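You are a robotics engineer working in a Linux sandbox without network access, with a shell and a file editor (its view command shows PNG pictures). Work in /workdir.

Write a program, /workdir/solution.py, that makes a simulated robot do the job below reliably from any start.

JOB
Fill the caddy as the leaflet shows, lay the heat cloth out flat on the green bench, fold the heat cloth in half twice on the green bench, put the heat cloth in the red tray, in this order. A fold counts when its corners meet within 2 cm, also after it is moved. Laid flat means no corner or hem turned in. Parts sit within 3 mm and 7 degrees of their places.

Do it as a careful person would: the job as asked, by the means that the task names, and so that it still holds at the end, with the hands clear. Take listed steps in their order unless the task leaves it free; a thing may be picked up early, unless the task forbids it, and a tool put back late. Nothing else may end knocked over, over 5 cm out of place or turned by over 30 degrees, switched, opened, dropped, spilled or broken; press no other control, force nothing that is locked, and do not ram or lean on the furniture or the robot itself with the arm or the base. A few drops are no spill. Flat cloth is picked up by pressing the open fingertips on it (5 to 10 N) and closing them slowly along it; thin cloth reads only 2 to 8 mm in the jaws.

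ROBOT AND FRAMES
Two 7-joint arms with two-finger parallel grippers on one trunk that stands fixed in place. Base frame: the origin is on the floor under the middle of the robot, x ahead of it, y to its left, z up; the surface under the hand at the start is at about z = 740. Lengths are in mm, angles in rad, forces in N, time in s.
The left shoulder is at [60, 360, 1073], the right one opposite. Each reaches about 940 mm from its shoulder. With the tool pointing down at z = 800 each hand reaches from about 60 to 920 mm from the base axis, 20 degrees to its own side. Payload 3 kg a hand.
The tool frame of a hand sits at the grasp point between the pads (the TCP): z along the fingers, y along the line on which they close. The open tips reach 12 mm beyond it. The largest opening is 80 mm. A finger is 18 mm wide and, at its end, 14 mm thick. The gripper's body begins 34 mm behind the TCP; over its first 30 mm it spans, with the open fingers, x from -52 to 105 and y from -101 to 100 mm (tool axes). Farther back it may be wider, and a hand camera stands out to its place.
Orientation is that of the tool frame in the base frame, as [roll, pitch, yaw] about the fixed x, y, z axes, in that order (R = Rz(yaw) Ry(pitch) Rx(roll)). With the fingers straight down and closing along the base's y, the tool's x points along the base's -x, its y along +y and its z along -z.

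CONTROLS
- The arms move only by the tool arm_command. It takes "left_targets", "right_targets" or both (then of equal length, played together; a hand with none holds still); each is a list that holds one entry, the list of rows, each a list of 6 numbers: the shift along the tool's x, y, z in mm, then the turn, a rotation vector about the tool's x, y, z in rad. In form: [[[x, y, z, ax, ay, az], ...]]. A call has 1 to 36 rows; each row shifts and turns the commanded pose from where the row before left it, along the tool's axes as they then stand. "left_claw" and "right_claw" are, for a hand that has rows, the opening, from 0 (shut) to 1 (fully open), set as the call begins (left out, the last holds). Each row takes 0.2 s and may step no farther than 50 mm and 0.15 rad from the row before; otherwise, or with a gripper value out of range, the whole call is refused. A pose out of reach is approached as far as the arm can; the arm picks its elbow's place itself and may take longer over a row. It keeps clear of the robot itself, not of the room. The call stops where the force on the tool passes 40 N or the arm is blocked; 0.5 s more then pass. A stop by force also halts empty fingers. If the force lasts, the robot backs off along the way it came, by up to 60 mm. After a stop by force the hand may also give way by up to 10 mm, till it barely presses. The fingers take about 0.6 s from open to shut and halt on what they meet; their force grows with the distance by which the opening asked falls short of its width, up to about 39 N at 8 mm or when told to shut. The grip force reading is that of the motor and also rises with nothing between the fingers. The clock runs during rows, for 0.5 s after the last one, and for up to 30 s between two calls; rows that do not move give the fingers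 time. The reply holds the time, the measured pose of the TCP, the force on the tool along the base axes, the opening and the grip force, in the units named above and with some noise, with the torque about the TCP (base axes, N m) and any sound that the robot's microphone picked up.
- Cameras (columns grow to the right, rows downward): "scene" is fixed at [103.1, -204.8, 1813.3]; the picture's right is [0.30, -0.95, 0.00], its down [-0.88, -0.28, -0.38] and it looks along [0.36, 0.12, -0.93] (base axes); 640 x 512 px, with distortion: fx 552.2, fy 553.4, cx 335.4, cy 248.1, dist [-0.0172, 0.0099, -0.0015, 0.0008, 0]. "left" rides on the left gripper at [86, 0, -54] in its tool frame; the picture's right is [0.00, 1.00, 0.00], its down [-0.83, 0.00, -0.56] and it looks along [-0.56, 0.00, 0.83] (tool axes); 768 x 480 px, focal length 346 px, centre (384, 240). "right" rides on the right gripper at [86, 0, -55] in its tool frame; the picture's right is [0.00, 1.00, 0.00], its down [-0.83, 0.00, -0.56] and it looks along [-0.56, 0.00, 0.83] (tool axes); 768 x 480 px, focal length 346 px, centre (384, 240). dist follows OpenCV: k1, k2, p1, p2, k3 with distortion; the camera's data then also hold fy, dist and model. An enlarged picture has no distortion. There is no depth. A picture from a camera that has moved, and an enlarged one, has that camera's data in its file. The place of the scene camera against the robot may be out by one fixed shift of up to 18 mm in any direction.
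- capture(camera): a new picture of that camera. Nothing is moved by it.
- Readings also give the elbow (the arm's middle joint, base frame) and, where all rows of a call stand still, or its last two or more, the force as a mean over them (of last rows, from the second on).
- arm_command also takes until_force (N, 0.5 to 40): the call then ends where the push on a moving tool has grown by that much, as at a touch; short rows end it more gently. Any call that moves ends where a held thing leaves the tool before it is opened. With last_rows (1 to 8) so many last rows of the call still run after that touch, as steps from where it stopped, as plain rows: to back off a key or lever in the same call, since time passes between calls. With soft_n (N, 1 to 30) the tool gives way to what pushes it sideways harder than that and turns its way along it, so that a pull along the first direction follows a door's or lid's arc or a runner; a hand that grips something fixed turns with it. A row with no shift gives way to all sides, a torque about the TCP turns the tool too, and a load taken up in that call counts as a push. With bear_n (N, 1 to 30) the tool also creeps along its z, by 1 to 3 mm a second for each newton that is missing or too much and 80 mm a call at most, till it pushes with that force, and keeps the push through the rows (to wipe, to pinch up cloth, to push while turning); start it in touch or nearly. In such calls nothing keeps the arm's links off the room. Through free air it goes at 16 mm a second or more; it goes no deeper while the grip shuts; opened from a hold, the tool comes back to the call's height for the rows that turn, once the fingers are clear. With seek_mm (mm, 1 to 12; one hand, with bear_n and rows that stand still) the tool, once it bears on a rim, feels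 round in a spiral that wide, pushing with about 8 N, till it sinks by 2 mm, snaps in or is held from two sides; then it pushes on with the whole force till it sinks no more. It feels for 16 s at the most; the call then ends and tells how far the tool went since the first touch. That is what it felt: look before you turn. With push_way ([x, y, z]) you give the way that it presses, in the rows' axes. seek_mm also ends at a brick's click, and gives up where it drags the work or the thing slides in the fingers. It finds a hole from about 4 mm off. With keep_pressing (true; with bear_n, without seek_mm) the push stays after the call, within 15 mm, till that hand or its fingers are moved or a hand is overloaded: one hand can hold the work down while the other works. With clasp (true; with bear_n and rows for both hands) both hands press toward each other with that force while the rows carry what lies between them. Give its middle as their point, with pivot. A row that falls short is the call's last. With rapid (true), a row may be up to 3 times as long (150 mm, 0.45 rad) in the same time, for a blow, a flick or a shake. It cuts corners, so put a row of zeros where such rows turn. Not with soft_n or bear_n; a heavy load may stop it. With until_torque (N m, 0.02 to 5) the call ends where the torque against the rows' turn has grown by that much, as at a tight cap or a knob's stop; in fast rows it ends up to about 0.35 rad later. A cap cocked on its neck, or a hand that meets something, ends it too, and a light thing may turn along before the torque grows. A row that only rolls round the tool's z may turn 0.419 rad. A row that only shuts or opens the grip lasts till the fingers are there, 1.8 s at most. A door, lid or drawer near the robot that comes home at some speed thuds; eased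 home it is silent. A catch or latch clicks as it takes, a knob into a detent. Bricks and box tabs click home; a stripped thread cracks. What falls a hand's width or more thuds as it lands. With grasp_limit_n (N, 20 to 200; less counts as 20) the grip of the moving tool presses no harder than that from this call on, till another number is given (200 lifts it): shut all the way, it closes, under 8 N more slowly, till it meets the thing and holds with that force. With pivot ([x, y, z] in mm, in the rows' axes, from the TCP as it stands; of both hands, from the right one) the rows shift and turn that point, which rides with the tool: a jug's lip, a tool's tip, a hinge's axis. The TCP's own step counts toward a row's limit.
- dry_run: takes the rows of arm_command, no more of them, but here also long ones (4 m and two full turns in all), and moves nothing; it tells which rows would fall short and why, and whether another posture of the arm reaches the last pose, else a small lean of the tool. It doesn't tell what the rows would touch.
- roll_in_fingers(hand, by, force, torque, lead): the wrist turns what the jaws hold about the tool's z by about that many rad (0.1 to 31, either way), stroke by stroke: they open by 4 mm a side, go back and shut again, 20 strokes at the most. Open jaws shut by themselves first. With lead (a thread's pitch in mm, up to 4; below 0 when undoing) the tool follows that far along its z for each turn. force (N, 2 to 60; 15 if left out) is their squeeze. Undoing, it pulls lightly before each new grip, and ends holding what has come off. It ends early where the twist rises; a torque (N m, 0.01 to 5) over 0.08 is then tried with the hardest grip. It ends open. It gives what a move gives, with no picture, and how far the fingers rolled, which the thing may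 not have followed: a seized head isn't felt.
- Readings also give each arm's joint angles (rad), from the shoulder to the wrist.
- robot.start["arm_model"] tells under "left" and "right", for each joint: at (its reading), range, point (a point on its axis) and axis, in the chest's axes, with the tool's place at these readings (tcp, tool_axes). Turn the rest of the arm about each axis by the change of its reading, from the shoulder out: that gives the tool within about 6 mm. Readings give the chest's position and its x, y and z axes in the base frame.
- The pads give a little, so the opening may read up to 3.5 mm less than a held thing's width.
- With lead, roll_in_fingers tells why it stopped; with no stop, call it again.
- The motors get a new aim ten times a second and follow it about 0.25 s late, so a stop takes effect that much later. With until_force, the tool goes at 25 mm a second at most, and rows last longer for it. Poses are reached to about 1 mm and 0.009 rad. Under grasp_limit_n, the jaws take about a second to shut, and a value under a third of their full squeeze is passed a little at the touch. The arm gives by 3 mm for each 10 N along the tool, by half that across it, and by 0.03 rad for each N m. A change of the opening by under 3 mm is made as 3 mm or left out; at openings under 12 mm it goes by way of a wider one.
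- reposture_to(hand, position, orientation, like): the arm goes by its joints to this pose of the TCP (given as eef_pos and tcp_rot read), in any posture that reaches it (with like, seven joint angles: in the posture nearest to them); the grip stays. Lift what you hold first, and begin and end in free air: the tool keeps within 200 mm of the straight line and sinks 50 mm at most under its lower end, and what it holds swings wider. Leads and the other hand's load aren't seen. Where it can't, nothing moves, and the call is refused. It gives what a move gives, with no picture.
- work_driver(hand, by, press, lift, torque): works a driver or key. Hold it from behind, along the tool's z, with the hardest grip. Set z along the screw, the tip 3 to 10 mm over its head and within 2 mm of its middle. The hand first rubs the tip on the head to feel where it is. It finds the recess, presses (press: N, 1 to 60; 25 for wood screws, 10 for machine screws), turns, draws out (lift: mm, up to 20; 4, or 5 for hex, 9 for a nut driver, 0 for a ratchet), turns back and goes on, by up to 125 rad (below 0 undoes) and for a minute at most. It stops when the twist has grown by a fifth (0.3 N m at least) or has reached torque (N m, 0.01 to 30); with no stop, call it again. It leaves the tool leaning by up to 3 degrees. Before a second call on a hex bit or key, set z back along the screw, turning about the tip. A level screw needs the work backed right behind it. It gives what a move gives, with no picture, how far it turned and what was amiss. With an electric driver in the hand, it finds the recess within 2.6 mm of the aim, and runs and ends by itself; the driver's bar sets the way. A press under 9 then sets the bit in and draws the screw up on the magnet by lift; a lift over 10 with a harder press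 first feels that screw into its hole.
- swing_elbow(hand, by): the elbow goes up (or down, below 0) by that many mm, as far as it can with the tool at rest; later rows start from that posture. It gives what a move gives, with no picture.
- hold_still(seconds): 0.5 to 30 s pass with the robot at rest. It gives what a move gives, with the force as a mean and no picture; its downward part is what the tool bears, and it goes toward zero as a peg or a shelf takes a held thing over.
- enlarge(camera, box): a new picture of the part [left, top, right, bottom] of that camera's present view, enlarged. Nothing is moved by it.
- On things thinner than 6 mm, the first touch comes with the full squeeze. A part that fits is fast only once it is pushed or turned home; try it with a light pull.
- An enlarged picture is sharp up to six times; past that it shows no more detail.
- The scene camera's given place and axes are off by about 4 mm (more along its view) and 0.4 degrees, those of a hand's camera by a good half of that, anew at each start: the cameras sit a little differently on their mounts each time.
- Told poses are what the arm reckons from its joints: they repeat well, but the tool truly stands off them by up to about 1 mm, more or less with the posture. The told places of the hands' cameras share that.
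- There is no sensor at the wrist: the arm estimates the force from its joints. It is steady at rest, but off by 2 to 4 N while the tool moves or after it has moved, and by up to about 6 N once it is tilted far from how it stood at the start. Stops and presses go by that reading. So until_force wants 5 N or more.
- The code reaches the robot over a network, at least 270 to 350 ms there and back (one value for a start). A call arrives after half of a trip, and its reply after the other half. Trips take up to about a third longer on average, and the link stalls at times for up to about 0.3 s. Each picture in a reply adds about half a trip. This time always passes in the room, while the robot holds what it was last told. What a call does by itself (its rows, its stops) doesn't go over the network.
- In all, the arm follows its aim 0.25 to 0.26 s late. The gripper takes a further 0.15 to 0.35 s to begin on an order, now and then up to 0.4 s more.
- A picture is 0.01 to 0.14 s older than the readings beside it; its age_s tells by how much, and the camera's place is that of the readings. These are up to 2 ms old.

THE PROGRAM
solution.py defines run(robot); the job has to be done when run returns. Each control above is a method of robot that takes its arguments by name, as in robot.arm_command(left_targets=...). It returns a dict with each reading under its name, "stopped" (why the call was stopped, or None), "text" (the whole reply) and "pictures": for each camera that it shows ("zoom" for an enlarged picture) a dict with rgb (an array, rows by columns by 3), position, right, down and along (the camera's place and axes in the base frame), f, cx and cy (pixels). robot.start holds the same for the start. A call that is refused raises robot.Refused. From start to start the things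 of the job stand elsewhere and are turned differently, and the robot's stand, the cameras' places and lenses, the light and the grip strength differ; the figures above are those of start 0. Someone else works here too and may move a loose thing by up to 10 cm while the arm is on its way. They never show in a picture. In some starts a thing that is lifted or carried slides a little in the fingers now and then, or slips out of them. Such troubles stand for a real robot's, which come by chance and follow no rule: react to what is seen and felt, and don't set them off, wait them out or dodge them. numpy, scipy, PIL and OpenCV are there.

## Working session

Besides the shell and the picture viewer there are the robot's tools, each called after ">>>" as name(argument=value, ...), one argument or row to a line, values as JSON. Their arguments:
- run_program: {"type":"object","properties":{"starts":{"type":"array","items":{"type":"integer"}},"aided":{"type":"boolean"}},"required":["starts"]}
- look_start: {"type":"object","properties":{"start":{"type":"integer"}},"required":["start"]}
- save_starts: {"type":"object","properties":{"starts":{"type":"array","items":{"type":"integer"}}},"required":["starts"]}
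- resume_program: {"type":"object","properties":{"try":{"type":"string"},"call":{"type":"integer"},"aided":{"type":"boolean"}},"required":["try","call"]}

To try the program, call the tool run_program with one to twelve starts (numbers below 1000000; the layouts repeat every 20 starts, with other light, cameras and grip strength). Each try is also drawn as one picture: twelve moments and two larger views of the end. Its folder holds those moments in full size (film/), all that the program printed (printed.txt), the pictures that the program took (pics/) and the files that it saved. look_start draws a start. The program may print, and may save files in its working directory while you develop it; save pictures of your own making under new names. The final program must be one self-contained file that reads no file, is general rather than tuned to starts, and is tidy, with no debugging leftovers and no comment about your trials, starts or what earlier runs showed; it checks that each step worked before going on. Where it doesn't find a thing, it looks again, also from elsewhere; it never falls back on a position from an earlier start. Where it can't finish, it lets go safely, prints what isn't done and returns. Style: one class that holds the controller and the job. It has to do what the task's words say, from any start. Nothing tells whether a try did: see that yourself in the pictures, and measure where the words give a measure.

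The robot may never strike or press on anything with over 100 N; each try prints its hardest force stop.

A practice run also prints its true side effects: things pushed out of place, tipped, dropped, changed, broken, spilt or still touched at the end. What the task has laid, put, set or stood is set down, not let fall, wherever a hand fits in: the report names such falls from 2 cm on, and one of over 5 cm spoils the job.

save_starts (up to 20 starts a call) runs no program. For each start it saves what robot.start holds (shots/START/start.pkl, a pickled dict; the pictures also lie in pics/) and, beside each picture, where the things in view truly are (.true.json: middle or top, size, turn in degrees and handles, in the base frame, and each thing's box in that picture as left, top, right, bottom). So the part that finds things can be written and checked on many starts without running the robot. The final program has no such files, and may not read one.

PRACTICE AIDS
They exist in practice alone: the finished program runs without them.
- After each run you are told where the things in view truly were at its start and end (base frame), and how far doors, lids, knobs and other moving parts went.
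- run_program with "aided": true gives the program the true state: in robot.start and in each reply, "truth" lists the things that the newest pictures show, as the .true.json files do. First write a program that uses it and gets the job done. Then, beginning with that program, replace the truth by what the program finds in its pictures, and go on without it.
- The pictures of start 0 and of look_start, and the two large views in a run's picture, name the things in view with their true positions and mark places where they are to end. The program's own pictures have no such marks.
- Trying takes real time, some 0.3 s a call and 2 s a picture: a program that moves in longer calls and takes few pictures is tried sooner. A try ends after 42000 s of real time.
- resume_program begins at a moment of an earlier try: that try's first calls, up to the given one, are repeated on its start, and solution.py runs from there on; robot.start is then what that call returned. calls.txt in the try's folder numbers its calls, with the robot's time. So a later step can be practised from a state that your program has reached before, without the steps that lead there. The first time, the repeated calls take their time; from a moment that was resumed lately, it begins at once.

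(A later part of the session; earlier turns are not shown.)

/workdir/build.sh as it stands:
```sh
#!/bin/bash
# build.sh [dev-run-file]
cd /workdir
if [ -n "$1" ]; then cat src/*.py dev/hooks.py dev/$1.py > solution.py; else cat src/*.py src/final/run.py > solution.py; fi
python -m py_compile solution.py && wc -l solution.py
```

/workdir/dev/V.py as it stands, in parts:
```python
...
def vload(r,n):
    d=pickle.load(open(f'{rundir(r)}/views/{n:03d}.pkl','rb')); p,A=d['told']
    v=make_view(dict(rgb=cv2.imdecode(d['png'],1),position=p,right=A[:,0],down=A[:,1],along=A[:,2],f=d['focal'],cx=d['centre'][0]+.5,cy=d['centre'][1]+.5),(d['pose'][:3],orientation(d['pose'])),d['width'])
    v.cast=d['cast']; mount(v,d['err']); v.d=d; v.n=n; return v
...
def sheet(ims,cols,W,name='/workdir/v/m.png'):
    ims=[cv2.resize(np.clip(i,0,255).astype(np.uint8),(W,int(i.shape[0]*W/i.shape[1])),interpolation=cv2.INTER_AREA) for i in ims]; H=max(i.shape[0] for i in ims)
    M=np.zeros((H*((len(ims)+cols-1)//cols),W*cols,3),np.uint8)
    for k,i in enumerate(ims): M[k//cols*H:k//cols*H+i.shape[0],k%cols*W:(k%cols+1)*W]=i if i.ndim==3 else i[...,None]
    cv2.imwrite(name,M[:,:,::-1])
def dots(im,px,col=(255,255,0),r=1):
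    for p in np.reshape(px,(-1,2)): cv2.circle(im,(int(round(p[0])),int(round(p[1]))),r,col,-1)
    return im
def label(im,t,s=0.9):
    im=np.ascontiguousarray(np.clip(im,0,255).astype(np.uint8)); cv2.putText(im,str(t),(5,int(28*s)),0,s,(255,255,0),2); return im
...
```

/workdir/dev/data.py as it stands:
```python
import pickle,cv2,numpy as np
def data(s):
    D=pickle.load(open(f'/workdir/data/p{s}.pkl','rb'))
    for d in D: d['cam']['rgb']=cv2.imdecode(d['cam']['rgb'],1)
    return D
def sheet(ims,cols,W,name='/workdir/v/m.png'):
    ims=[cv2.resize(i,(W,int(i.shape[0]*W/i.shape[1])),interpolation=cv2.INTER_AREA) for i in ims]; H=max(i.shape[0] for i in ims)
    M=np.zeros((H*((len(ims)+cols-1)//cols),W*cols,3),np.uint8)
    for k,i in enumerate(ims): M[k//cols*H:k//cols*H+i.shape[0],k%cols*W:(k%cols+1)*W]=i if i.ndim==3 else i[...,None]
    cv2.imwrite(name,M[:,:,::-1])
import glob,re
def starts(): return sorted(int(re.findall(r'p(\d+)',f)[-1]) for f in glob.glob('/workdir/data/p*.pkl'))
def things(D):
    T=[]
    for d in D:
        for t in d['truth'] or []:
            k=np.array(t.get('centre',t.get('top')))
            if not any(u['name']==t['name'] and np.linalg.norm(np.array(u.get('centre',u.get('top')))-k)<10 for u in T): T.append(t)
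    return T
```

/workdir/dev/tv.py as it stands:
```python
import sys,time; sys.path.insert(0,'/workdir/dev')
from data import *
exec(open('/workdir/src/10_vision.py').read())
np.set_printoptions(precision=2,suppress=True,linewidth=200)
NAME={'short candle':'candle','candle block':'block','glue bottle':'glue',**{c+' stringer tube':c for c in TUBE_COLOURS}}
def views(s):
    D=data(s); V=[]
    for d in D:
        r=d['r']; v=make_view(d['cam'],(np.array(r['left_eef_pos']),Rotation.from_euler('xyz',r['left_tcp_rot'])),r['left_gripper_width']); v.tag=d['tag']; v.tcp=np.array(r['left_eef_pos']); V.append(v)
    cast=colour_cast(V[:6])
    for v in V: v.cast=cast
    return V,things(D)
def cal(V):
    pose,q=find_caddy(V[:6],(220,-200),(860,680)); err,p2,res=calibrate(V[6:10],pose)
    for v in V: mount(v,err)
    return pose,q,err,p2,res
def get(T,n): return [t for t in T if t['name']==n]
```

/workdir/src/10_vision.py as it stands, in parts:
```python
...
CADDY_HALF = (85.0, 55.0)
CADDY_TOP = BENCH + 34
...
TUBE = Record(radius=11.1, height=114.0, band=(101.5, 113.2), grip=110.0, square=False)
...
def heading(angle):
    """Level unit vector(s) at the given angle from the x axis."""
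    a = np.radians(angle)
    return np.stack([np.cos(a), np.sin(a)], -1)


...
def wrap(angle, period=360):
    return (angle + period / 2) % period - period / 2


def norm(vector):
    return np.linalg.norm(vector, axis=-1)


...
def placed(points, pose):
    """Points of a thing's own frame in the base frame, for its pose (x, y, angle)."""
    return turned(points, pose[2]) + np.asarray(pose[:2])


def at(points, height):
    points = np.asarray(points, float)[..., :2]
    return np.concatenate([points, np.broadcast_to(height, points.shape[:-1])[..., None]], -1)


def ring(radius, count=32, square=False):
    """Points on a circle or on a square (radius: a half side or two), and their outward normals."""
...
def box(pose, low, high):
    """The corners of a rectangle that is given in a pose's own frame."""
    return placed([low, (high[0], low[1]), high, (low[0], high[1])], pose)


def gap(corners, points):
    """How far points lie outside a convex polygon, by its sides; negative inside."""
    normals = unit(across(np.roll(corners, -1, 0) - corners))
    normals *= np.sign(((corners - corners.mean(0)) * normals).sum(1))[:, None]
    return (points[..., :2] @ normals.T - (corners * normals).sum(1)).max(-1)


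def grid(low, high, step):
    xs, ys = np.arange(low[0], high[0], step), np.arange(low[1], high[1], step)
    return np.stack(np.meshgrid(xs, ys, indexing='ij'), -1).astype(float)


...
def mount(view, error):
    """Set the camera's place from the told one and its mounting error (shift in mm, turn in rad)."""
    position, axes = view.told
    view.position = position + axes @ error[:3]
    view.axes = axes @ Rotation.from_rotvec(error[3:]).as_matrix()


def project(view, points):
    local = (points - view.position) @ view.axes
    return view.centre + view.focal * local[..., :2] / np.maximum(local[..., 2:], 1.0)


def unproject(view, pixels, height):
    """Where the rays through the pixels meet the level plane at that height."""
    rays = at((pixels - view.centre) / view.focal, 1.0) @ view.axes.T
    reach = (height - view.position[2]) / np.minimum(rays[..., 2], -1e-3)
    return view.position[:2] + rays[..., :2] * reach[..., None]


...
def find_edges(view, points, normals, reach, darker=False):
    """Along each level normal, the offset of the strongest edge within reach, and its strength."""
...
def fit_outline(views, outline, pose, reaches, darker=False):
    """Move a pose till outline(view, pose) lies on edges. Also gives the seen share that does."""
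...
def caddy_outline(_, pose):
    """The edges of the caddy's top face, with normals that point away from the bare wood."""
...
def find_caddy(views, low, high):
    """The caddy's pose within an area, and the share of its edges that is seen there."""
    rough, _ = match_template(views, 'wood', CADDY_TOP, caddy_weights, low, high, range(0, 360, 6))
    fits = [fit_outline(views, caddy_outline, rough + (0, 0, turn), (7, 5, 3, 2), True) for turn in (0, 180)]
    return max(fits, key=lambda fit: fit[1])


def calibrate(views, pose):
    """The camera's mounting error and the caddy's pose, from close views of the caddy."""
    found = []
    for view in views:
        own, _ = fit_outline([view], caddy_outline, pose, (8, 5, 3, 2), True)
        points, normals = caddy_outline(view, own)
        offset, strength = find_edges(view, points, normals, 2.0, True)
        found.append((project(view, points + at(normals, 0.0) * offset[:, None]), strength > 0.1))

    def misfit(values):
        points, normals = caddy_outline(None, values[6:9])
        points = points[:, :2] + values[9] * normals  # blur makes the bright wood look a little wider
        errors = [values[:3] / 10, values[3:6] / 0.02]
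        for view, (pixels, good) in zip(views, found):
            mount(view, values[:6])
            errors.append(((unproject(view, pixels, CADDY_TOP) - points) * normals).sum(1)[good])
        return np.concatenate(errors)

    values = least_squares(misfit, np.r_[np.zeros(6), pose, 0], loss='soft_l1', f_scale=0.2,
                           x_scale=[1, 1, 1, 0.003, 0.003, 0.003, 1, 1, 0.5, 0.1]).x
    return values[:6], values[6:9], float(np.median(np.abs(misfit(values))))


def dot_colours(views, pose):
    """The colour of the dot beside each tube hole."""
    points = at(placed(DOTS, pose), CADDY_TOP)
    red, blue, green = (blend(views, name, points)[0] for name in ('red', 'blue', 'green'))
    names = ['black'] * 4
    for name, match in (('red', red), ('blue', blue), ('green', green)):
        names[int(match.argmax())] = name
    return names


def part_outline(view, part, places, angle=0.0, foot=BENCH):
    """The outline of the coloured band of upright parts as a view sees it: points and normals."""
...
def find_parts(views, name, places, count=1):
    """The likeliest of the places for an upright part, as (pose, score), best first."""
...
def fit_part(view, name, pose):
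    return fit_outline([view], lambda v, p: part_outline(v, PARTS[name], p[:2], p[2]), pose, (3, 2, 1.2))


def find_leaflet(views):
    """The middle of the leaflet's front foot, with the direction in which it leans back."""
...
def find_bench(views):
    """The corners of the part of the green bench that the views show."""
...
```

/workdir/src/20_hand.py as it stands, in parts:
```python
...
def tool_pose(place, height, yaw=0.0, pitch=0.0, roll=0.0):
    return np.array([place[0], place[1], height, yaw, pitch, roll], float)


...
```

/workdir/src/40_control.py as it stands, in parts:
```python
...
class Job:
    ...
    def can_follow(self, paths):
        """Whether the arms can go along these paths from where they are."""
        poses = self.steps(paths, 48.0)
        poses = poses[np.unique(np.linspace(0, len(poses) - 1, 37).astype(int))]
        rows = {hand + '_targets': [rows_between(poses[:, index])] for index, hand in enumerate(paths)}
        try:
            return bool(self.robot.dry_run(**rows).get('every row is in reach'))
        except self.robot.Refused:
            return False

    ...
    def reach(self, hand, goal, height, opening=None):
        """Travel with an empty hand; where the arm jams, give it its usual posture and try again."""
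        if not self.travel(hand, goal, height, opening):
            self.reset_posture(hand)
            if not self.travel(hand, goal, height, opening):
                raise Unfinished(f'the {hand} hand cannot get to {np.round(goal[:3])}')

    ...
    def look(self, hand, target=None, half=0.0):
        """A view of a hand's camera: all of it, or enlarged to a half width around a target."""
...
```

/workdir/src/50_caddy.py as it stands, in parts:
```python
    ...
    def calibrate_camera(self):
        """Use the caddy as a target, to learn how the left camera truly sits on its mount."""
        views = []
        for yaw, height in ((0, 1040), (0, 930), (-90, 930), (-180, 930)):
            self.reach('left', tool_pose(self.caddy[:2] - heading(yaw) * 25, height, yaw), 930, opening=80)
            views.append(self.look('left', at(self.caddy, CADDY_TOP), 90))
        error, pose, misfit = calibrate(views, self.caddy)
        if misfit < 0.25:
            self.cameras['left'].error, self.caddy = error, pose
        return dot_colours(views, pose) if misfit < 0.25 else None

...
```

View /workdir/v/m.png

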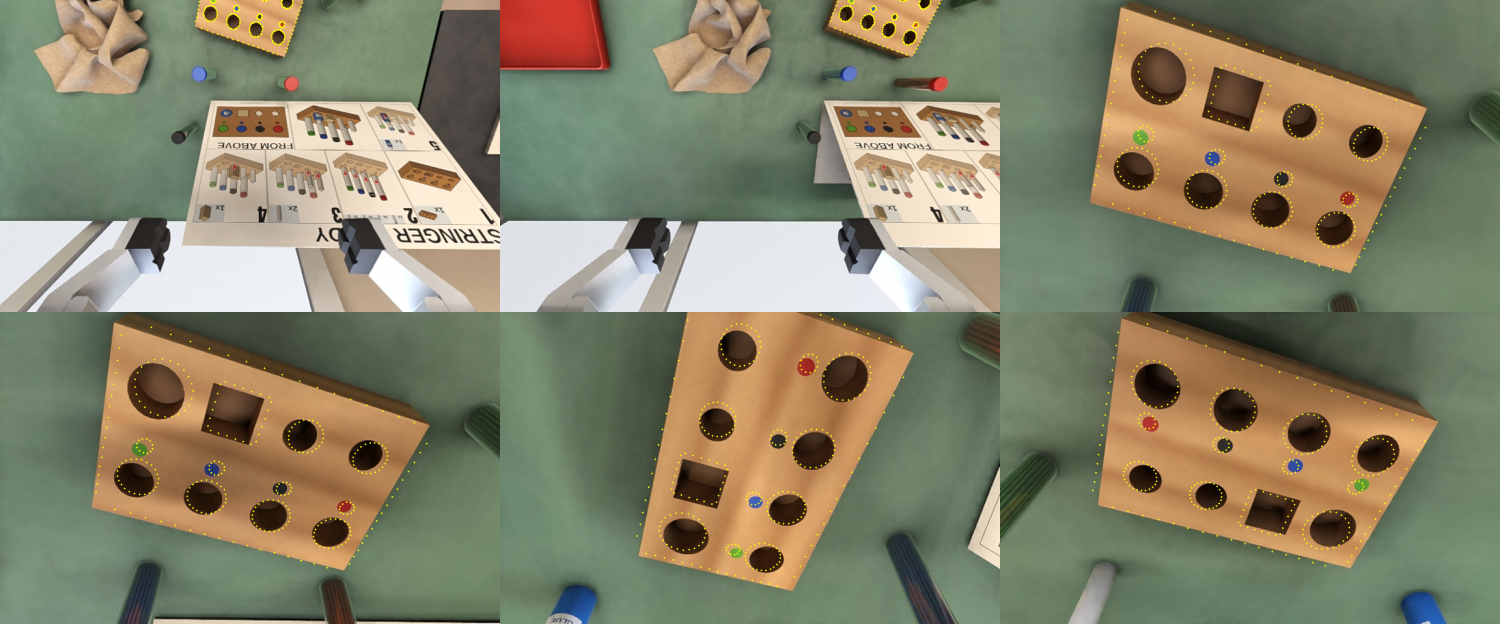

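```bash
cd /workdir && python - <<'E'
import re
p='src/10_vision.py'; s=open(p).read()
s=s.replace("""        found.append((project(view, points + at(normals, 0.0) * offset[:, None]), strength > 0.1))
""","""        good = (strength > 0.1) & (np.abs(offset) < 0.8)
        found.append((project(view, points + at(normals, 0.0) * offset[:, None]), good))
""")
s=s.replace("errors = [values[:3] / 10, values[3:6] / 0.02]","errors = [values[:6] / (1, 1, 2, 0.0017, 0.0017, 0.0017)]  # the mount is never far out")
s=s.replace("""    values = least_squares(misfit, np.r_[np.zeros(6), pose, 0], loss='soft_l1', f_scale=0.2,
                           x_scale=[1, 1, 1, 0.003, 0.003, 0.003, 1, 1, 0.5, 0.1]).x
    return values[:6], values[6:9], float(np.median(np.abs(misfit(values))))""","""    values = least_squares(misfit, np.r_[np.zeros(6), pose, 0], x_scale=[1] * 3 + [0.003] * 3 + [1] * 4).x
    enough = np.mean([good for _, good in found]) > 0.6 and np.median(np.abs(misfit(values))) < 0.3
    return (values[:6], values[6:9]) if enough else None""")
open(p,'w').write(s)
p='src/50_caddy.py'; s=open(p).read()
s=s.replace("""        for yaw, height in ((0, 1040), (0, 930), (-90, 930), (-180, 930)):
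            self.reach('left', tool_pose(self.caddy[:2] - heading(yaw) * 25, height, yaw), 930, opening=80)
            views.append(self.look('left', at(self.caddy, CADDY_TOP), 90))
        error, pose, misfit = calibrate(views, self.caddy)
        if misfit < 0.25:
            self.cameras['left'].error, self.caddy = error, pose
        return dot_colours(views, pose) if misfit < 0.25 else None""","""        for yaw, side, height in ((0, -90, 1040), (0, 50, 930), (-90, 0, 930), (-180, 0, 930)):
            self.reach('left', tool_pose(placed((-25, side), (*self.caddy[:2], yaw)), height, yaw), 930, opening=80)
            views.append(self.look('left', at(self.caddy, CADDY_TOP), 90))
        fit = calibrate(views, self.caddy)
        if fit is None:
            return None
        self.cameras['left'].error, self.caddy = fit
        return dot_colours(views, self.caddy)""")
open(p,'w').write(s)
p='src/40_control.py'; s=open(p).read()
s=s.replace("return bool(self.robot.dry_run(**rows).get('every row is in reach'))","return 'every row is in reach' in self.robot.dry_run(**rows)['text']")
open(p,'w').write(s)
E
sed -i 's/err,p2,res=calibrate(V\[6:10\],pose)/err,p2=calibrate(V[6:10],pose); res=0/' dev/tv.py
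python - <<'E'
exec(open('/workdir/dev/tv.py').read())
for s in starts():
    V,T=views(s); pose,q,err,p2,res=cal(V); t=get(T,'wooden caddy')[0]
    print(s,err[:3],err[3:]*1000,(p2[:2]-t['centre'][:2]),wrap(p2[2]-t['yaw']).round(2),[norm(fit_outline([v],caddy_outline,p2,(3,2,1.2),True)[0][:2]-p2[:2]).round(2) for v in V[6:10]])
exec(open('/workdir/dev/V.py').read().split("if __name__")[0])
for r in ('029_start0','029_start3'):
    V=[vload(r,n) for n in range(1,11)]
    pose,q=find_caddy([setattr(v,'cast',V[7].cast) or v for v in V[:6]],(220,-250),(900,720)); print(pose,q,calibrate(V[6:],pose))
E
```

```text
0 [-1.17  1.53  2.25] [0.88 0.07 0.51] [ 1.96 -0.7 ] 0.57 [np.float64(0.07), np.float64(0.1), np.float64(0.05), np.float64(0.02)]Traceback (most recent call last):
  File "<stdin>", line 3, in <module>
  File "<string>", line 14, in cal
TypeError: cannot unpack non-iterable NoneType object
```

```bash
cd /workdir && python - <<'E'
exec(open('/workdir/dev/tv.py').read())
for s in starts():
    V,T=views(s); pose,q=find_caddy(V[:6],(220,-200),(860,680)); o=[]
    for view in V[6:10]:
        own, sh = fit_outline([view], caddy_outline, pose, (8, 5, 3, 2), True)
        points, normals = caddy_outline(view, own)
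        offset, strength = find_edges(view, points, normals, 2.0, True)
        o.append(np.array([sh,np.median(offset),np.mean(strength>.1),np.mean(np.abs(offset)<.8),np.mean(np.abs(offset-np.median(offset))<.8)]))
    print(s,*o)
E
```

```text
0 [0.99 0.16 0.94 0.95 0.95] [0.99 0.17 0.95 0.96 0.96] [1.   0.2  0.99 1.   1.  ] [0.99 0.15 0.95 0.95 0.95]
1 [0.87 0.31 0.92 0.63 0.74] [0.6  0.39 0.92 0.48 0.42] [0.52 0.42 1.   0.44 0.47] [0.51 0.33 0.94 0.4  0.47]
2 [1.   0.19 1.   1.   1.  ] [1.   0.24 1.   1.   1.  ] [0.99 0.2  0.95 0.96 0.96] [1.   0.26 1.   1.   1.  ]
3 [1.   0.19 1.   1.   1.  ] [1.   0.19 1.   1.   1.  ] [1.   0.19 0.97 0.97 0.97] [1.   0.18 1.   1.   1.  ]
24 [0.92 0.28 1.   0.78 0.84] [0.67 0.37 1.   0.54 0.57] [0.65 0.3  0.95 0.56 0.55] [0.62 0.33 1.   0.5  0.55]
25 [1.   0.22 1.   0.97 0.96] [0.86 0.29 1.   0.69 0.77] [0.96 0.2  0.94 0.79 0.88] [0.9  0.21 1.   0.8  0.84]
27 [1.   0.25 0.99 0.99 0.99] [1.   0.29 1.   1.   1.  ] [0.99 0.28 0.96 0.97 0.97] [1.   0.24 1.   1.   1.  ]
29 [0.54 0.4  0.98 0.44 0.41] [0.33 0.28 0.8  0.29 0.29] [0.36 0.25 0.77 0.34 0.33] [0.36 0.25 0.8  0.33 0.35]
30 [0.99 0.08 1.   0.91 0.92] [0.85 0.06 1.   0.77 0.8 ] [0.95 0.05 0.95 0.82 0.83] [0.81 0.06 1.   0.74 0.71]
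32 [0.99 0.14 0.93 0.95 0.94] [0.99 0.15 0.94 0.92 0.92] [0.94 0.22 1.   0.86 0.87] [0.92 0.21 0.94 0.8  0.8 ]
34 [1.   0.27 1.   1.   1.  ] [0.96 0.37 1.   0.9  0.95] [0.99 0.28 0.95 0.89 0.94] [0.95 0.32 1.   0.92 0.96]
37 [0.99 0.17 0.91 0.92 0.93] [0.98 0.17 0.93 0.88 0.89] [1.   0.21 1.   0.99 0.98] [0.97 0.19 0.94 0.86 0.87]
39 [0.89 0.36 1.   0.75 0.87] [0.61 0.4  1.   0.54 0.56] [0.64 0.35 0.96 0.55 0.56] [0.66 0.39 1.   0.53 0.59]
```

```bash
cd /workdir && python - <<'E'
p='src/10_vision.py'; s=open(p).read()
a=s.index('def calibrate('); b=s.index('def dot_colours')
s=s[:a]+'''def calibrate(views, pose):
    """The camera's mounting error and the caddy's pose from close views of the caddy, or None."""
    def misfit(values):
        points, normals = caddy_outline(None, values[6:9])
        points = points[:, :2] + values[9] * normals  # blur makes the bright wood look a little wider
        errors = [values[:6] / (1, 1, 2, 0.0017, 0.0017, 0.0017)]  # the mount is never far out
        for view, (pixels, good) in zip(views, edges):
            mount(view, values[:6])
            errors.append(((unproject(view, pixels, CADDY_TOP) - points) * normals).sum(1)[good])
        return np.concatenate(errors)

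    values = np.r_[np.zeros(6), pose, 0]
    for reach, limit in ((4.0, 4.0), (2.0, 1.5), (2.0, 0.8)):
        edges = []
        for view in views:
            mount(view, values[:6])
            points, normals = caddy_outline(view, fit_outline([view], caddy_outline, pose, (8, 5, 3, 2), True)[0])
            offset, strength = find_edges(view, points, normals, reach, True)
            good = (strength > 0.1) & (np.abs(offset) < limit)
            edges.append((project(view, points + at(normals, 0.0) * offset[:, None]), good))
        values = least_squares(misfit, values, x_scale=[1] * 3 + [0.003] * 3 + [1] * 4).x
    sound = np.mean([good for _, good in edges]) > 0.6 and np.median(np.abs(misfit(values))) < 0.3
    return (values[:6], values[6:9]) if sound else None


'''+s[b:]
open(p,'w').write(s)
E
python - <<'E'
exec(open('/workdir/dev/tv.py').read())
for s in starts():
    V,T=views(s); pose,q,err,p2,res=cal(V); t=get(T,'wooden caddy')[0]
    print(s,err[:3],err[3:]*1000,(p2[:2]-t['centre'][:2]),wrap(p2[2]-t['yaw']).round(2),np.array([norm(fit_outline([v],caddy_outline,p2,(3,2,1.2),True)[0][:2]-p2[:2]).round(2) for v in V[6:10]]))
exec(open('/workdir/dev/V.py').read().split("if __name__")[0])
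for r in ('029_start0','029_start3'):
    V=[vload(r,n) for n in range(1,11)]
    pose,q=find_caddy([setattr(v,'cast',V[7].cast) or v for v in V[:6]],(220,-250),(900,720)); print(pose,q,calibrate(V[6:],pose))
E
```

```text
0 [-1.17  1.52  2.26] [0.87 0.07 0.51] [ 1.96 -0.7 ] 0.57 [0.07 0.1  0.05 0.02]
1 [-0.41  1.71  6.77] [0.3  1.44 1.1 ] [-1.59  1.53] -0.26 [0.07 0.13 0.07 0.04]
2 [ 0.94 -1.71  0.64] [-1.93  1.28  0.47] [-1.4   0.01] 0.5 [0.06 0.08 0.09 0.05]
3 [-2.17 -0.45 -0.9 ] [-1.18 -0.55  0.45] [ 0.51 -1.04] -0.26 [0.03 0.07 0.03 0.07]
24 [-0.92 -1.63  3.02] [3.   3.65 2.73] [1.55 0.06] 0.14 [0.11 0.05 0.27 0.2 ]
25 [ 1.88 -1.24  2.79] [-2.56 -1.54 -1.77] [ 1.44 -0.19] 0.43 [0.09 0.09 0.1  0.05]
27 [-0.3  -1.11 -0.51] [ 1.08 -1.87 -1.15] [-0.14  0.34] -0.07 [0.03 0.15 0.07 0.14]
29 [ 0.27 -1.38  8.7 ] [-2.57  1.43  0.94] [0.75 0.27] -0.56 [0.06 0.17 0.23 0.17]
30 [-0.38 -0.53 -4.52] [3.43 1.81 1.38] [1.12 0.96] -0.52 [0.07 0.19 0.21 0.14]
32 [-0.9   0.37  3.2 ] [-1.33  2.46  1.97] [-0.14 -0.85] 0.36 [0.12 0.07 0.11 0.1 ]
34 [-1.24 -0.14  1.54] [ 0.66 -5.47 -3.26] [-0.76  0.33] 0.15 [0.1  0.03 0.15 0.09]
37 [-0.39  2.41  0.3 ] [-3.81 -3.31 -2.06] [ 0.59 -0.64] 0.5 [0.08 0.08 0.16 0.12]
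39 [-0.31 -1.39  3.21] [ 1.7  -2.53 -1.59] [-1.1  0.2] 0.42 [0.07 0.1  0.13 0.08]
[434.48 250.17  25.39] 0.7009783071033603 (array([-0.56,  1.45,  2.24,  0.  , -0.  , -0.  ]), array([436.  , 249.02,  25.62]))
[455.22 297.62 252.78] 0.682214527097501 (array([-2.19,  0.17, -0.93,  0.  , -0.  ,  0.  ]), array([455.53, 294.9 , 252.75]))
```

```bash
cd /workdir && python - <<'E'
exec(open('/workdir/dev/V.py').read().split("if __name__")[0])
r='029_start3'
V=[vload(r,n) for n in range(1,47)]
cast=V[7].cast
for v in V: v.cast=cast
pose,q=find_caddy(V[:6],(220,-250),(900,720)); err,cad=calibrate(V[6:10],pose)
for S in (V[:6],V[10:16],V[16:22],V[22:28]):
    for v in S: mount(v,err)
    B=find_bench(S); lf,_=find_leaflet(S)
    cells = grid((200, -400), (900, 720), 2.5).reshape(-1, 2)
    cells = cells[(gap(B, cells) < 0) & (gap(box(lf, (0, -210), (193, 210)), cells) > 8)& (gap(box(cad, np.negative(CADDY_HALF), CADDY_HALF), cells) > 8)]
    print(lf,[(n,[(p[:2].astype(int).tolist(),round(s,2)) for p,s in find_parts(S,n,cells,3 if n=='candle' else 2)]) for n in ('black','candle','block')])
E
./build.sh run_caddy
```

```text
[614. 422.   0.] [('black', [([670, 170], 0.79), ([237, 415], 0.41)]), ('candle', [([345, 415], 0.96), ([427, 500], 0.59), ([270, 317], 0.39)]), ('block', [([260, 317], 0.5), ([412, 47], 0.41)])]
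[614. 422.   0.] [('black', [([670, 170], 0.87), ([242, 402], 0.45)]), ('candle', [([345, 415], 0.98), ([425, 502], 0.65), ([270, 317], 0.48)]), ('block', [([420, 50], 0.43), ([442, 37], 0.41)])]
[618. 426.   0.] [('black', [([670, 170], 0.85), ([237, 67], 0.41)]), ('candle', [([345, 415], 0.98), ([427, 500], 0.58), ([270, 317], 0.42)]), ('block', [([257, 315], 0.45), ([415, 45], 0.41)])]
[618. 422.   0.] [('black', [([670, 170], 0.72), ([232, -75], 0.42)]), ('candle', [([345, 415], 0.94), ([425, 502], 0.71), ([270, 320], 0.41)]), ('block', [([257, 315], 0.45), ([415, -5], 0.42)])]
933 solution.py
```

>>> run_program(
  starts=[0,3],
)

```text
start 0: the program crashed; ended at 139 s after 77 calls; force stops 0; side effects: kit candle is still touched; picture: runs/030_start0/film.png
truly, at the start (base frame, mm): wooden caddy middle [434.0, 250.0, 757.0], turned 25.0 degrees; green stringer tube middle [587.0, 342.0, 797.0], turned -82.0 degrees; red stringer tube middle [608.0, 216.0, 797.0], turned -75.0 degrees; blue stringer tube middle [428.0, 53.0, 797.0], turned -102.0 degrees; black stringer tube middle [591.0, 126.0, 797.0], turned -124.0 degrees; short candle middle [283.0, 350.0, 779.0], turned -97.0 degrees; short candle middle [257.0, 141.0, 779.0], turned -62.0 degrees; candle block middle [532.0, 37.0, 765.0], turned -132.0 degrees; glue bottle middle [347.0, -111.0, 784.0], turned 85.0 degrees; heat cloth middle [491.0, -115.0, 759.0], its own corners [[451.0, -11.0, 741.0], [424.0, -156.0, 753.0], [492.0, -268.0, 753.0], [606.0, -71.0, 741.0]], 37% lying open; green bench top [570.0, -107.0, 740.0], turned 90.0 degrees; kit tray top [440.0, -485.0, 744.0], turned -90.0 degrees; red tray middle [440.0, -485.0, 755.0], turned -90.0 degrees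; leaflet middle [771.0, 85.0, 873.0], turned -80.0 degrees
truly, at the end (base frame, mm): wooden caddy middle [435.0, 250.0, 757.0], turned 25.0 degrees; green stringer tube middle [479.0, 303.0, 805.0], turned -82.0 degrees; red stringer tube middle [365.0, 248.0, 805.0], turned -75.0 degrees; blue stringer tube middle [442.0, 284.0, 805.0], turned -101.0 degrees; black stringer tube middle [404.0, 266.0, 805.0], turned -127.0 degrees; short candle middle [257.0, 142.0, 779.0], turned -62.0 degrees; candle block middle [532.0, 37.0, 765.0], turned -132.0 degrees; glue bottle middle [347.0, -111.0, 784.0], turned 85.0 degrees; heat cloth middle [491.0, -115.0, 759.0], its own corners [[451.0, -11.0, 741.0], [424.0, -156.0, 753.0], [492.0, -268.0, 753.0], [606.0, -71.0, 741.0]], 37% lying open; green bench top [570.0, -107.0, 740.0], turned 90.0 degrees; kit tray top [440.0, -485.0, 744.0], turned -90.0 degrees; red tray middle [440.0, -485.0, 755.0], turned -90.0 degrees
[23] survey 
[40] calibrate_camera (['red', 'black', 'blue', 'green'], array([-0.99,  1.05,  2.42, -0.  , -0.  ,  0.  ]), array([436.09, 249.07,  25.54]))
[40] find_loose [('red', array([610., 215.,   0.])), ('black', array([595., 125.,   0.])), ('blue', array([430.,  52.,   0.])), ('green', array([588., 342.,   0.])), ('candle', array([282., 352.,   0.])), ('candle', array([258., 142.,   0.])), ('block', array([535.,  38.,  50.])), ('glue', array([ 350., -112.,    0.]))]
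[40] plan_transfer red [610. 215.   0.] pick [-180.    0.] place -179 s0 d0 room [13.07 91.89]
[57] pick_part [  0.94  -0.   110.2 ] w21.2
[60] caddy [0.02 0.37 0.  ] 0.98
[64] aim [-0.65 -0.54  0.   -0.03  0.29 -0.03]
[66] depth 747.91 [0.1 1.7 0.1]
[70] plan_transfer black [595. 125.   0.] pick [-185.    0.] place -184 s0 d0 room [38.76 16.37]
[77] pick_part [ -0.82  -0.   110.2 ] w21.2
[80] caddy [ 0.27 -0.1  -0.05] 0.96
[84] aim [-0.59 -0.72  0.1  -0.02 -0.11 -0.09]
[87] depth 748.11 [0.4 0.5 1.5]
[90] plan_transfer blue [430.   52.5   0. ] pick [-125.    0.] place -125 s0 d0 room [135.6   16.37]
[97] pick_part [ -0.12   0.   110.3 ] w21.2
[100] caddy [-0.21 -0.11 -0.04] 0.95
[104] aim [ 0.53 -0.95  0.7   0.06  0.11 -0.21]
[107] depth 748.3 [ 1.1  0.1 -0.3]
[110] plan_transfer green [587.5 342.5   0. ] pick [-170.    0.] place -170 s0 d0 room [57.65 20.57]
[117] pick_part [  0.92   0.   109.7 ] w21.2
[120] caddy [0.14 0.05 0.02] 0.95
[123] aim [-0.24  0.1  -0.4   0.24  0.    0.09]
[126] depth 747.9 [ 0.3  0.8 -0.1]
[129] plan_transfer candle [257.5 142.5   0. ] pick [-60.  10.] place -60 s0 d0 room [40.27 21.29]
Traceback (most recent call last):
  File "solution.py", line 930, in run
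    job.fill_caddy()
    ~~~~~~~~~~~~~~^^
  File "solution.py", line 747, in fill_caddy
    if self.seat_part(waiting[0]):
       ~~~~~~~~~~~~~~^^^^^^^^^^^^
  File "solution.py", line 768, in seat_part
    foot = plan and self.pick_part(part, plan)
                    ~~~~~~~~~~~~~~^^^^^^^^^^^^
  File "solution.py", line 895, in g
    r = f(self, *a, **k); t = show(self, r, a)
  File "solution.py", line 807, in pick_part
    self.loose.remove(part)
    ~~~~~~~~~~~~~~~~~^^^^^^
ValueError: The truth value of an array with more than one element is ambiguous. Use a.any() or a.all()

start 3: the program ran to its end; ended at 500 s after 238 calls; force stops 0; side effects: none; picture: runs/030_start3/film.png
truly, at the start (base frame, mm): wooden caddy middle [455.0, 296.0, 757.0], turned -107.0 degrees; green stringer tube middle [437.0, 440.0, 797.0], turned -109.0 degrees; red stringer tube middle [579.0, 364.0, 797.0], turned -104.0 degrees; blue stringer tube middle [564.0, 216.0, 797.0], turned -107.0 degrees; black stringer tube middle [669.0, 171.0, 797.0], turned -62.0 degrees; short candle middle [345.0, 414.0, 779.0], turned -54.0 degrees; short candle middle [426.0, 501.0, 779.0], turned -60.0 degrees; candle block middle [261.0, 315.0, 765.0], turned -32.0 degrees; glue bottle middle [310.0, 159.0, 784.0], turned 168.0 degrees; heat cloth middle [496.0, 13.0, 762.0], its own corners [[455.0, 98.0, 749.0], [431.0, -33.0, 743.0], [518.0, -133.0, 741.0], [519.0, 81.0, 741.0]], 29% lying open; green bench top [570.0, 43.0, 740.0], turned 90.0 degrees; kit tray top [440.0, -335.0, 744.0], turned -90.0 degrees; leaflet middle [713.0, 423.0, 873.0], turned -91.0 degrees; red tray middle [440.0, -335.0, 755.0], turned -90.0 degrees
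truly, at the end (base frame, mm): wooden caddy middle [456.0, 296.0, 757.0], turned -108.0 degrees; green stringer tube middle [463.0, 227.0, 805.0], turned -107.0 degrees; red stringer tube middle [501.0, 347.0, 805.0], turned -112.0 degrees; blue stringer tube middle [475.0, 267.0, 805.0], turned -104.0 degrees; black stringer tube middle [488.0, 308.0, 805.0], turned -63.0 degrees; short candle middle [446.0, 362.0, 787.0], turned -1.0 degrees; short candle middle [434.0, 323.0, 787.0], turned -57.0 degrees; candle block middle [488.0, 592.0, 753.0], turned -166.0 degrees; glue bottle middle [310.0, 159.0, 784.0], turned 168.0 degrees; heat cloth middle [495.0, 13.0, 761.0], its own corners [[451.0, 104.0, 754.0], [431.0, -34.0, 743.0], [518.0, -133.0, 741.0], [519.0, 81.0, 741.0]], 30% lying open; green bench top [570.0, 43.0, 740.0], turned 90.0 degrees; kit tray top [440.0, -335.0, 744.0], turned -90.0 degrees; red tray middle [440.0, -335.0, 755.0], turned -90.0 degrees
  0.   -0.21]
[228] depth 747.8 [-0.6  0.  -0.8]
[230] plan_transfer candle [345. 415.   0.] pick [-125.  -10.] place -73 s0 d0 room [19.42  4.39]
[238] pick_part [12.7  0.  72.7] w16.4
[241] caddy [0.27 0.96 0.  ] 0.89
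[245] aim [ 0.24 -0.37  0.3   0.44 -0.03  0.09]
[248] depth 748.1 [-0.3 -1.4 -0.3]
[251] plan_transfer candle [425.  502.5   0. ] pick [-40.   0.] place -38 s0 d0 room [82.57  4.  ]
[259] pick_part [-1.27  0.   73.7 ] w16.4
[262] caddy [-0.35 -0.23 -0.02] 0.83
[265] aim [-0.08  0.43  0.1   0.06  0.    0.21]
[268] depth 747.91 [-0.1 -0.9 -0.4]
[271] plan_transfer block [427.5   7.5  60. ] pick [-30. -10.] place -18 s-8 d12 room [60.   -0.61]
[281] pick_part None w39.7
[302] survey 
[302] find_loose [('block', array([260., 315.,  60.])), ('glue', array([310., 158.,   0.]))]
[302] plan_transfer block [260. 315.  60.] NONE
[302] plan_transfer block [260. 315.  60.] pick [-30.  30.] place -18 s0 d0 room [57.18 44.99]
[319] pick_part [-25.5   -0.    44.63] w25.4
[328] plan_transfer block [470.   520.   252.48] pick [-17.52 -10.  ] place -18 s-8 d12 room [62.47 -0.61]
[336] pick_part [ 1.1  -0.   51.89] w25.1
[338] move (['stopped in row 3 (left hand): the held thing left the tool; the commanded pose is now the measured one'], [('left', array([462., 523., 885., -17., -10.,  -0.]), array([416., 287., 936., -18., -10.,   0.]))])
[338] insert_part FAILED
[360] survey 
[360] find_loose [('block', array([488., 585.,  10.])), ('glue', array([310., 158.,   0.]))]
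[360] plan_transfer block [487.5 585.   10. ] pick [ 10. -10.] place -18 s-8 d12 room [121.02  -0.61]
[373] pick_part None w39.4
[395] survey 
[395] find_loose [('block', array([488., 585.,  70.])), ('glue', array([308., 158.,   0.]))]
[395] plan_transfer block [487.5 585.   70. ] pick [-20. -10.] place -18 s-8 d12 room [117.42  -0.61]
[407] pick_part None w39.4
[429] survey 
[429] find_loose [('block', array([488., 582.,  10.])), ('glue', array([310., 158.,   0.]))]
[429] plan_transfer block [487.5 582.5  10. ] pick [ 10. -10.] place -18 s-8 d12 room [121.12  -0.61]
[442] pick_part None w39.4
[464] survey 
[464] find_loose [('block', array([488., 585.,  10.])), ('glue', array([310., 158.,   0.]))]
[464] plan_transfer block [487.5 585.   10. ] pick [ 10. -10.] place -18 s-8 d12 room [121.02  -0.61]
[477] pick_part None w39.4
[499] survey 
[499] find_loose [('block', array([488., 585.,  70.])), ('glue', array([310., 158.,   0.]))]
UNFINISHED the block part could not be put in the caddy
[499] end
```

```bash
cd /workdir && head -42 runs/030_start3/printed.txt | sed 's/array//g' | cut -c1-260
```

```text
[24] survey 
[41] calibrate_camera (['red', 'black', 'blue', 'green'], ([-1.81,  0.03, -1.06,  0.  , -0.  , -0.  ]), ([455.52, 294.96, 252.75]))
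[41] find_loose [('red', ([580., 362.,   0.])), ('black', ([670., 170.,   0.])), ('blue', ([565., 215.,   0.])), ('green', ([438., 440.,   0.])), ('candle', ([342., 415.,   0.])), ('candle', ([428., 500.,   0.])), ('block', ([260., 315.,  50.])), ('glue', ([31
[41] plan_transfer red [580.  362.5   0. ] pick [-160.    0.] place -162 s0 d0 room [12.03 38.09]
[57] pick_part [ -0.56  -0.   110.  ] w21.1
[59] caddy [-0.03 -0.23 -0.01] 0.98
[63] aim [-0.46 -0.56  0.1  -0.03  0.17  0.03]
[65] depth 758.2 [-0.6 -1.5 -1.7]
[68] plan_transfer black [670. 170.   0.] pick [ 50. -20.] place 48 s0 d0 room [13.02 14.76]
[80] pick_part [ 37.46   0.   102.79] w20.1
[83] caddy [ 0.22 -0.24 -0.23] 0.93
[87] aim [-0.67  1.16  0.8   0.2   0.   -0.44]
[88] depth 773.7 [-1.   0.   0.7]
[107] depth 773.4 [-0.8  0.  -1.5]
[125] depth 773.2 [ 0.1 -0.3 -0.5]
[137] insert_part FAILED
[159] survey 
[159] find_loose [('black', ([ 315., -118.,    0.])), ('blue', ([565., 215.,   0.])), ('green', ([438., 440.,   0.])), ('candle', ([345., 415.,   0.])), ('candle', ([425., 502.,   0.])), ('block', ([428.,   8.,  60.])), ('glue', ([310., 158.,   0.]))]
[159] plan_transfer black [ 315.  -117.5    0. ] pick [-170.    0.] place -168 s0 d0 room [60.    3.77]
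[180] pick_part [ -0.5  -0.  109.8] w21.1
[184] caddy [ 0.7  -0.74 -0.02] 0.91
[188] aim [ 0.52 -0.02  0.   -0.17 -0.11  0.21]
[190] depth 748.0 [ 0.4 -0.9 -1.8]
[193] plan_transfer blue [565. 215.   0.] pick [-170.    0.] place -168 s0 d0 room [18.09  3.77]
[200] pick_part [  0.46   0.   109.7 ] w21.4
[202] caddy [-0.24  0.2   0.03] 0.85
[206] aim [-0.29  0.1  -0.1   0.2  -0.23 -0.03]
[208] depth 748.3 [-1.7 -1.1 -1.2]
[211] plan_transfer green [437.5 440.    0. ] pick [-155.    0.] place -153 s0 d0 room [22.    9.81]
[218] pick_part [ -0.24  -0.   110.3 ] w21.1
[221] caddy [ 0.12 -0.32  0.04] 0.82
[225] aim [-0.43  0.04  0.1   0.17  0.   -0.21]
[228] depth 747.8 [-0.6  0.  -0.8]
[230] plan_transfer candle [345. 415.   0.] pick [-125.  -10.] place -73 s0 d0 room [19.42  4.39]
[238] pick_part [12.7  0.  72.7] w16.4
[241] caddy [0.27 0.96 0.  ] 0.89
[245] aim [ 0.24 -0.37  0.3   0.44 -0.03  0.09]
[248] depth 748.1 [-0.3 -1.4 -0.3]
[251] plan_transfer candle [425.  502.5   0. ] pick [-40.   0.] place -38 s0 d0 room [82.57  4.  ]
[259] pick_part [-1.27  0.   73.7 ] w16.4
[262] caddy [-0.35 -0.23 -0.02] 0.83
[265] aim [-0.08  0.43  0.1   0.06  0.    0.21]
```

View /workdir/runs/030_start3/film.png

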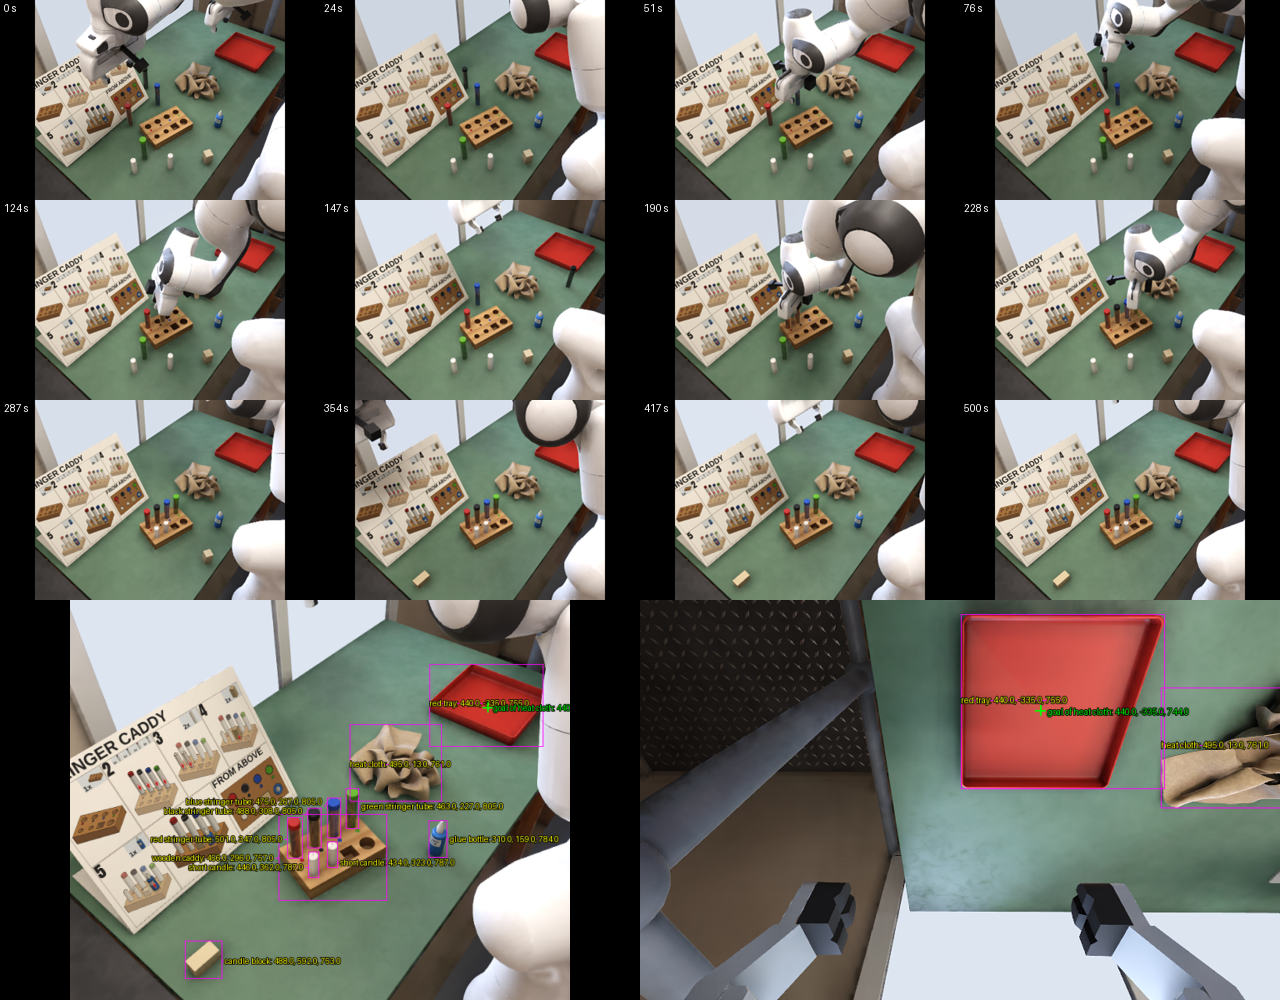

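```bash
cd /workdir && python - <<'E'
exec(open('/workdir/dev/V.py').read().split("if __name__")[0])
r='030_start3'
V=[vload(r,n) for n in (11,12,13,14,21,22)]
v=V[2]; c=np.array([670,170.]); G=find_parts([v],'black',grid(c-10,c+10.5,1).reshape(-1,2)); p,sh=fit_part(v,'black',G[0][0]); print(G,p,sh)
dots(v.rgb,project(v,part_outline(v,TUBE,p[:2])[0]))
for v in (V[1],V[3],V[5]):
    for h in (0,50,100):
        dots(v.rgb,project(v,at(ring(11)[0]+v.d['pose'][:2],v.d['pose'][2]-110+h)))
sheet([label(v.rgb,v.n) for v in V],3,600)
E
```

```text
[(array([676., 179.,   0.]), 0.3197905084133448)] [677.6  179.44   0.  ] 0.25
```

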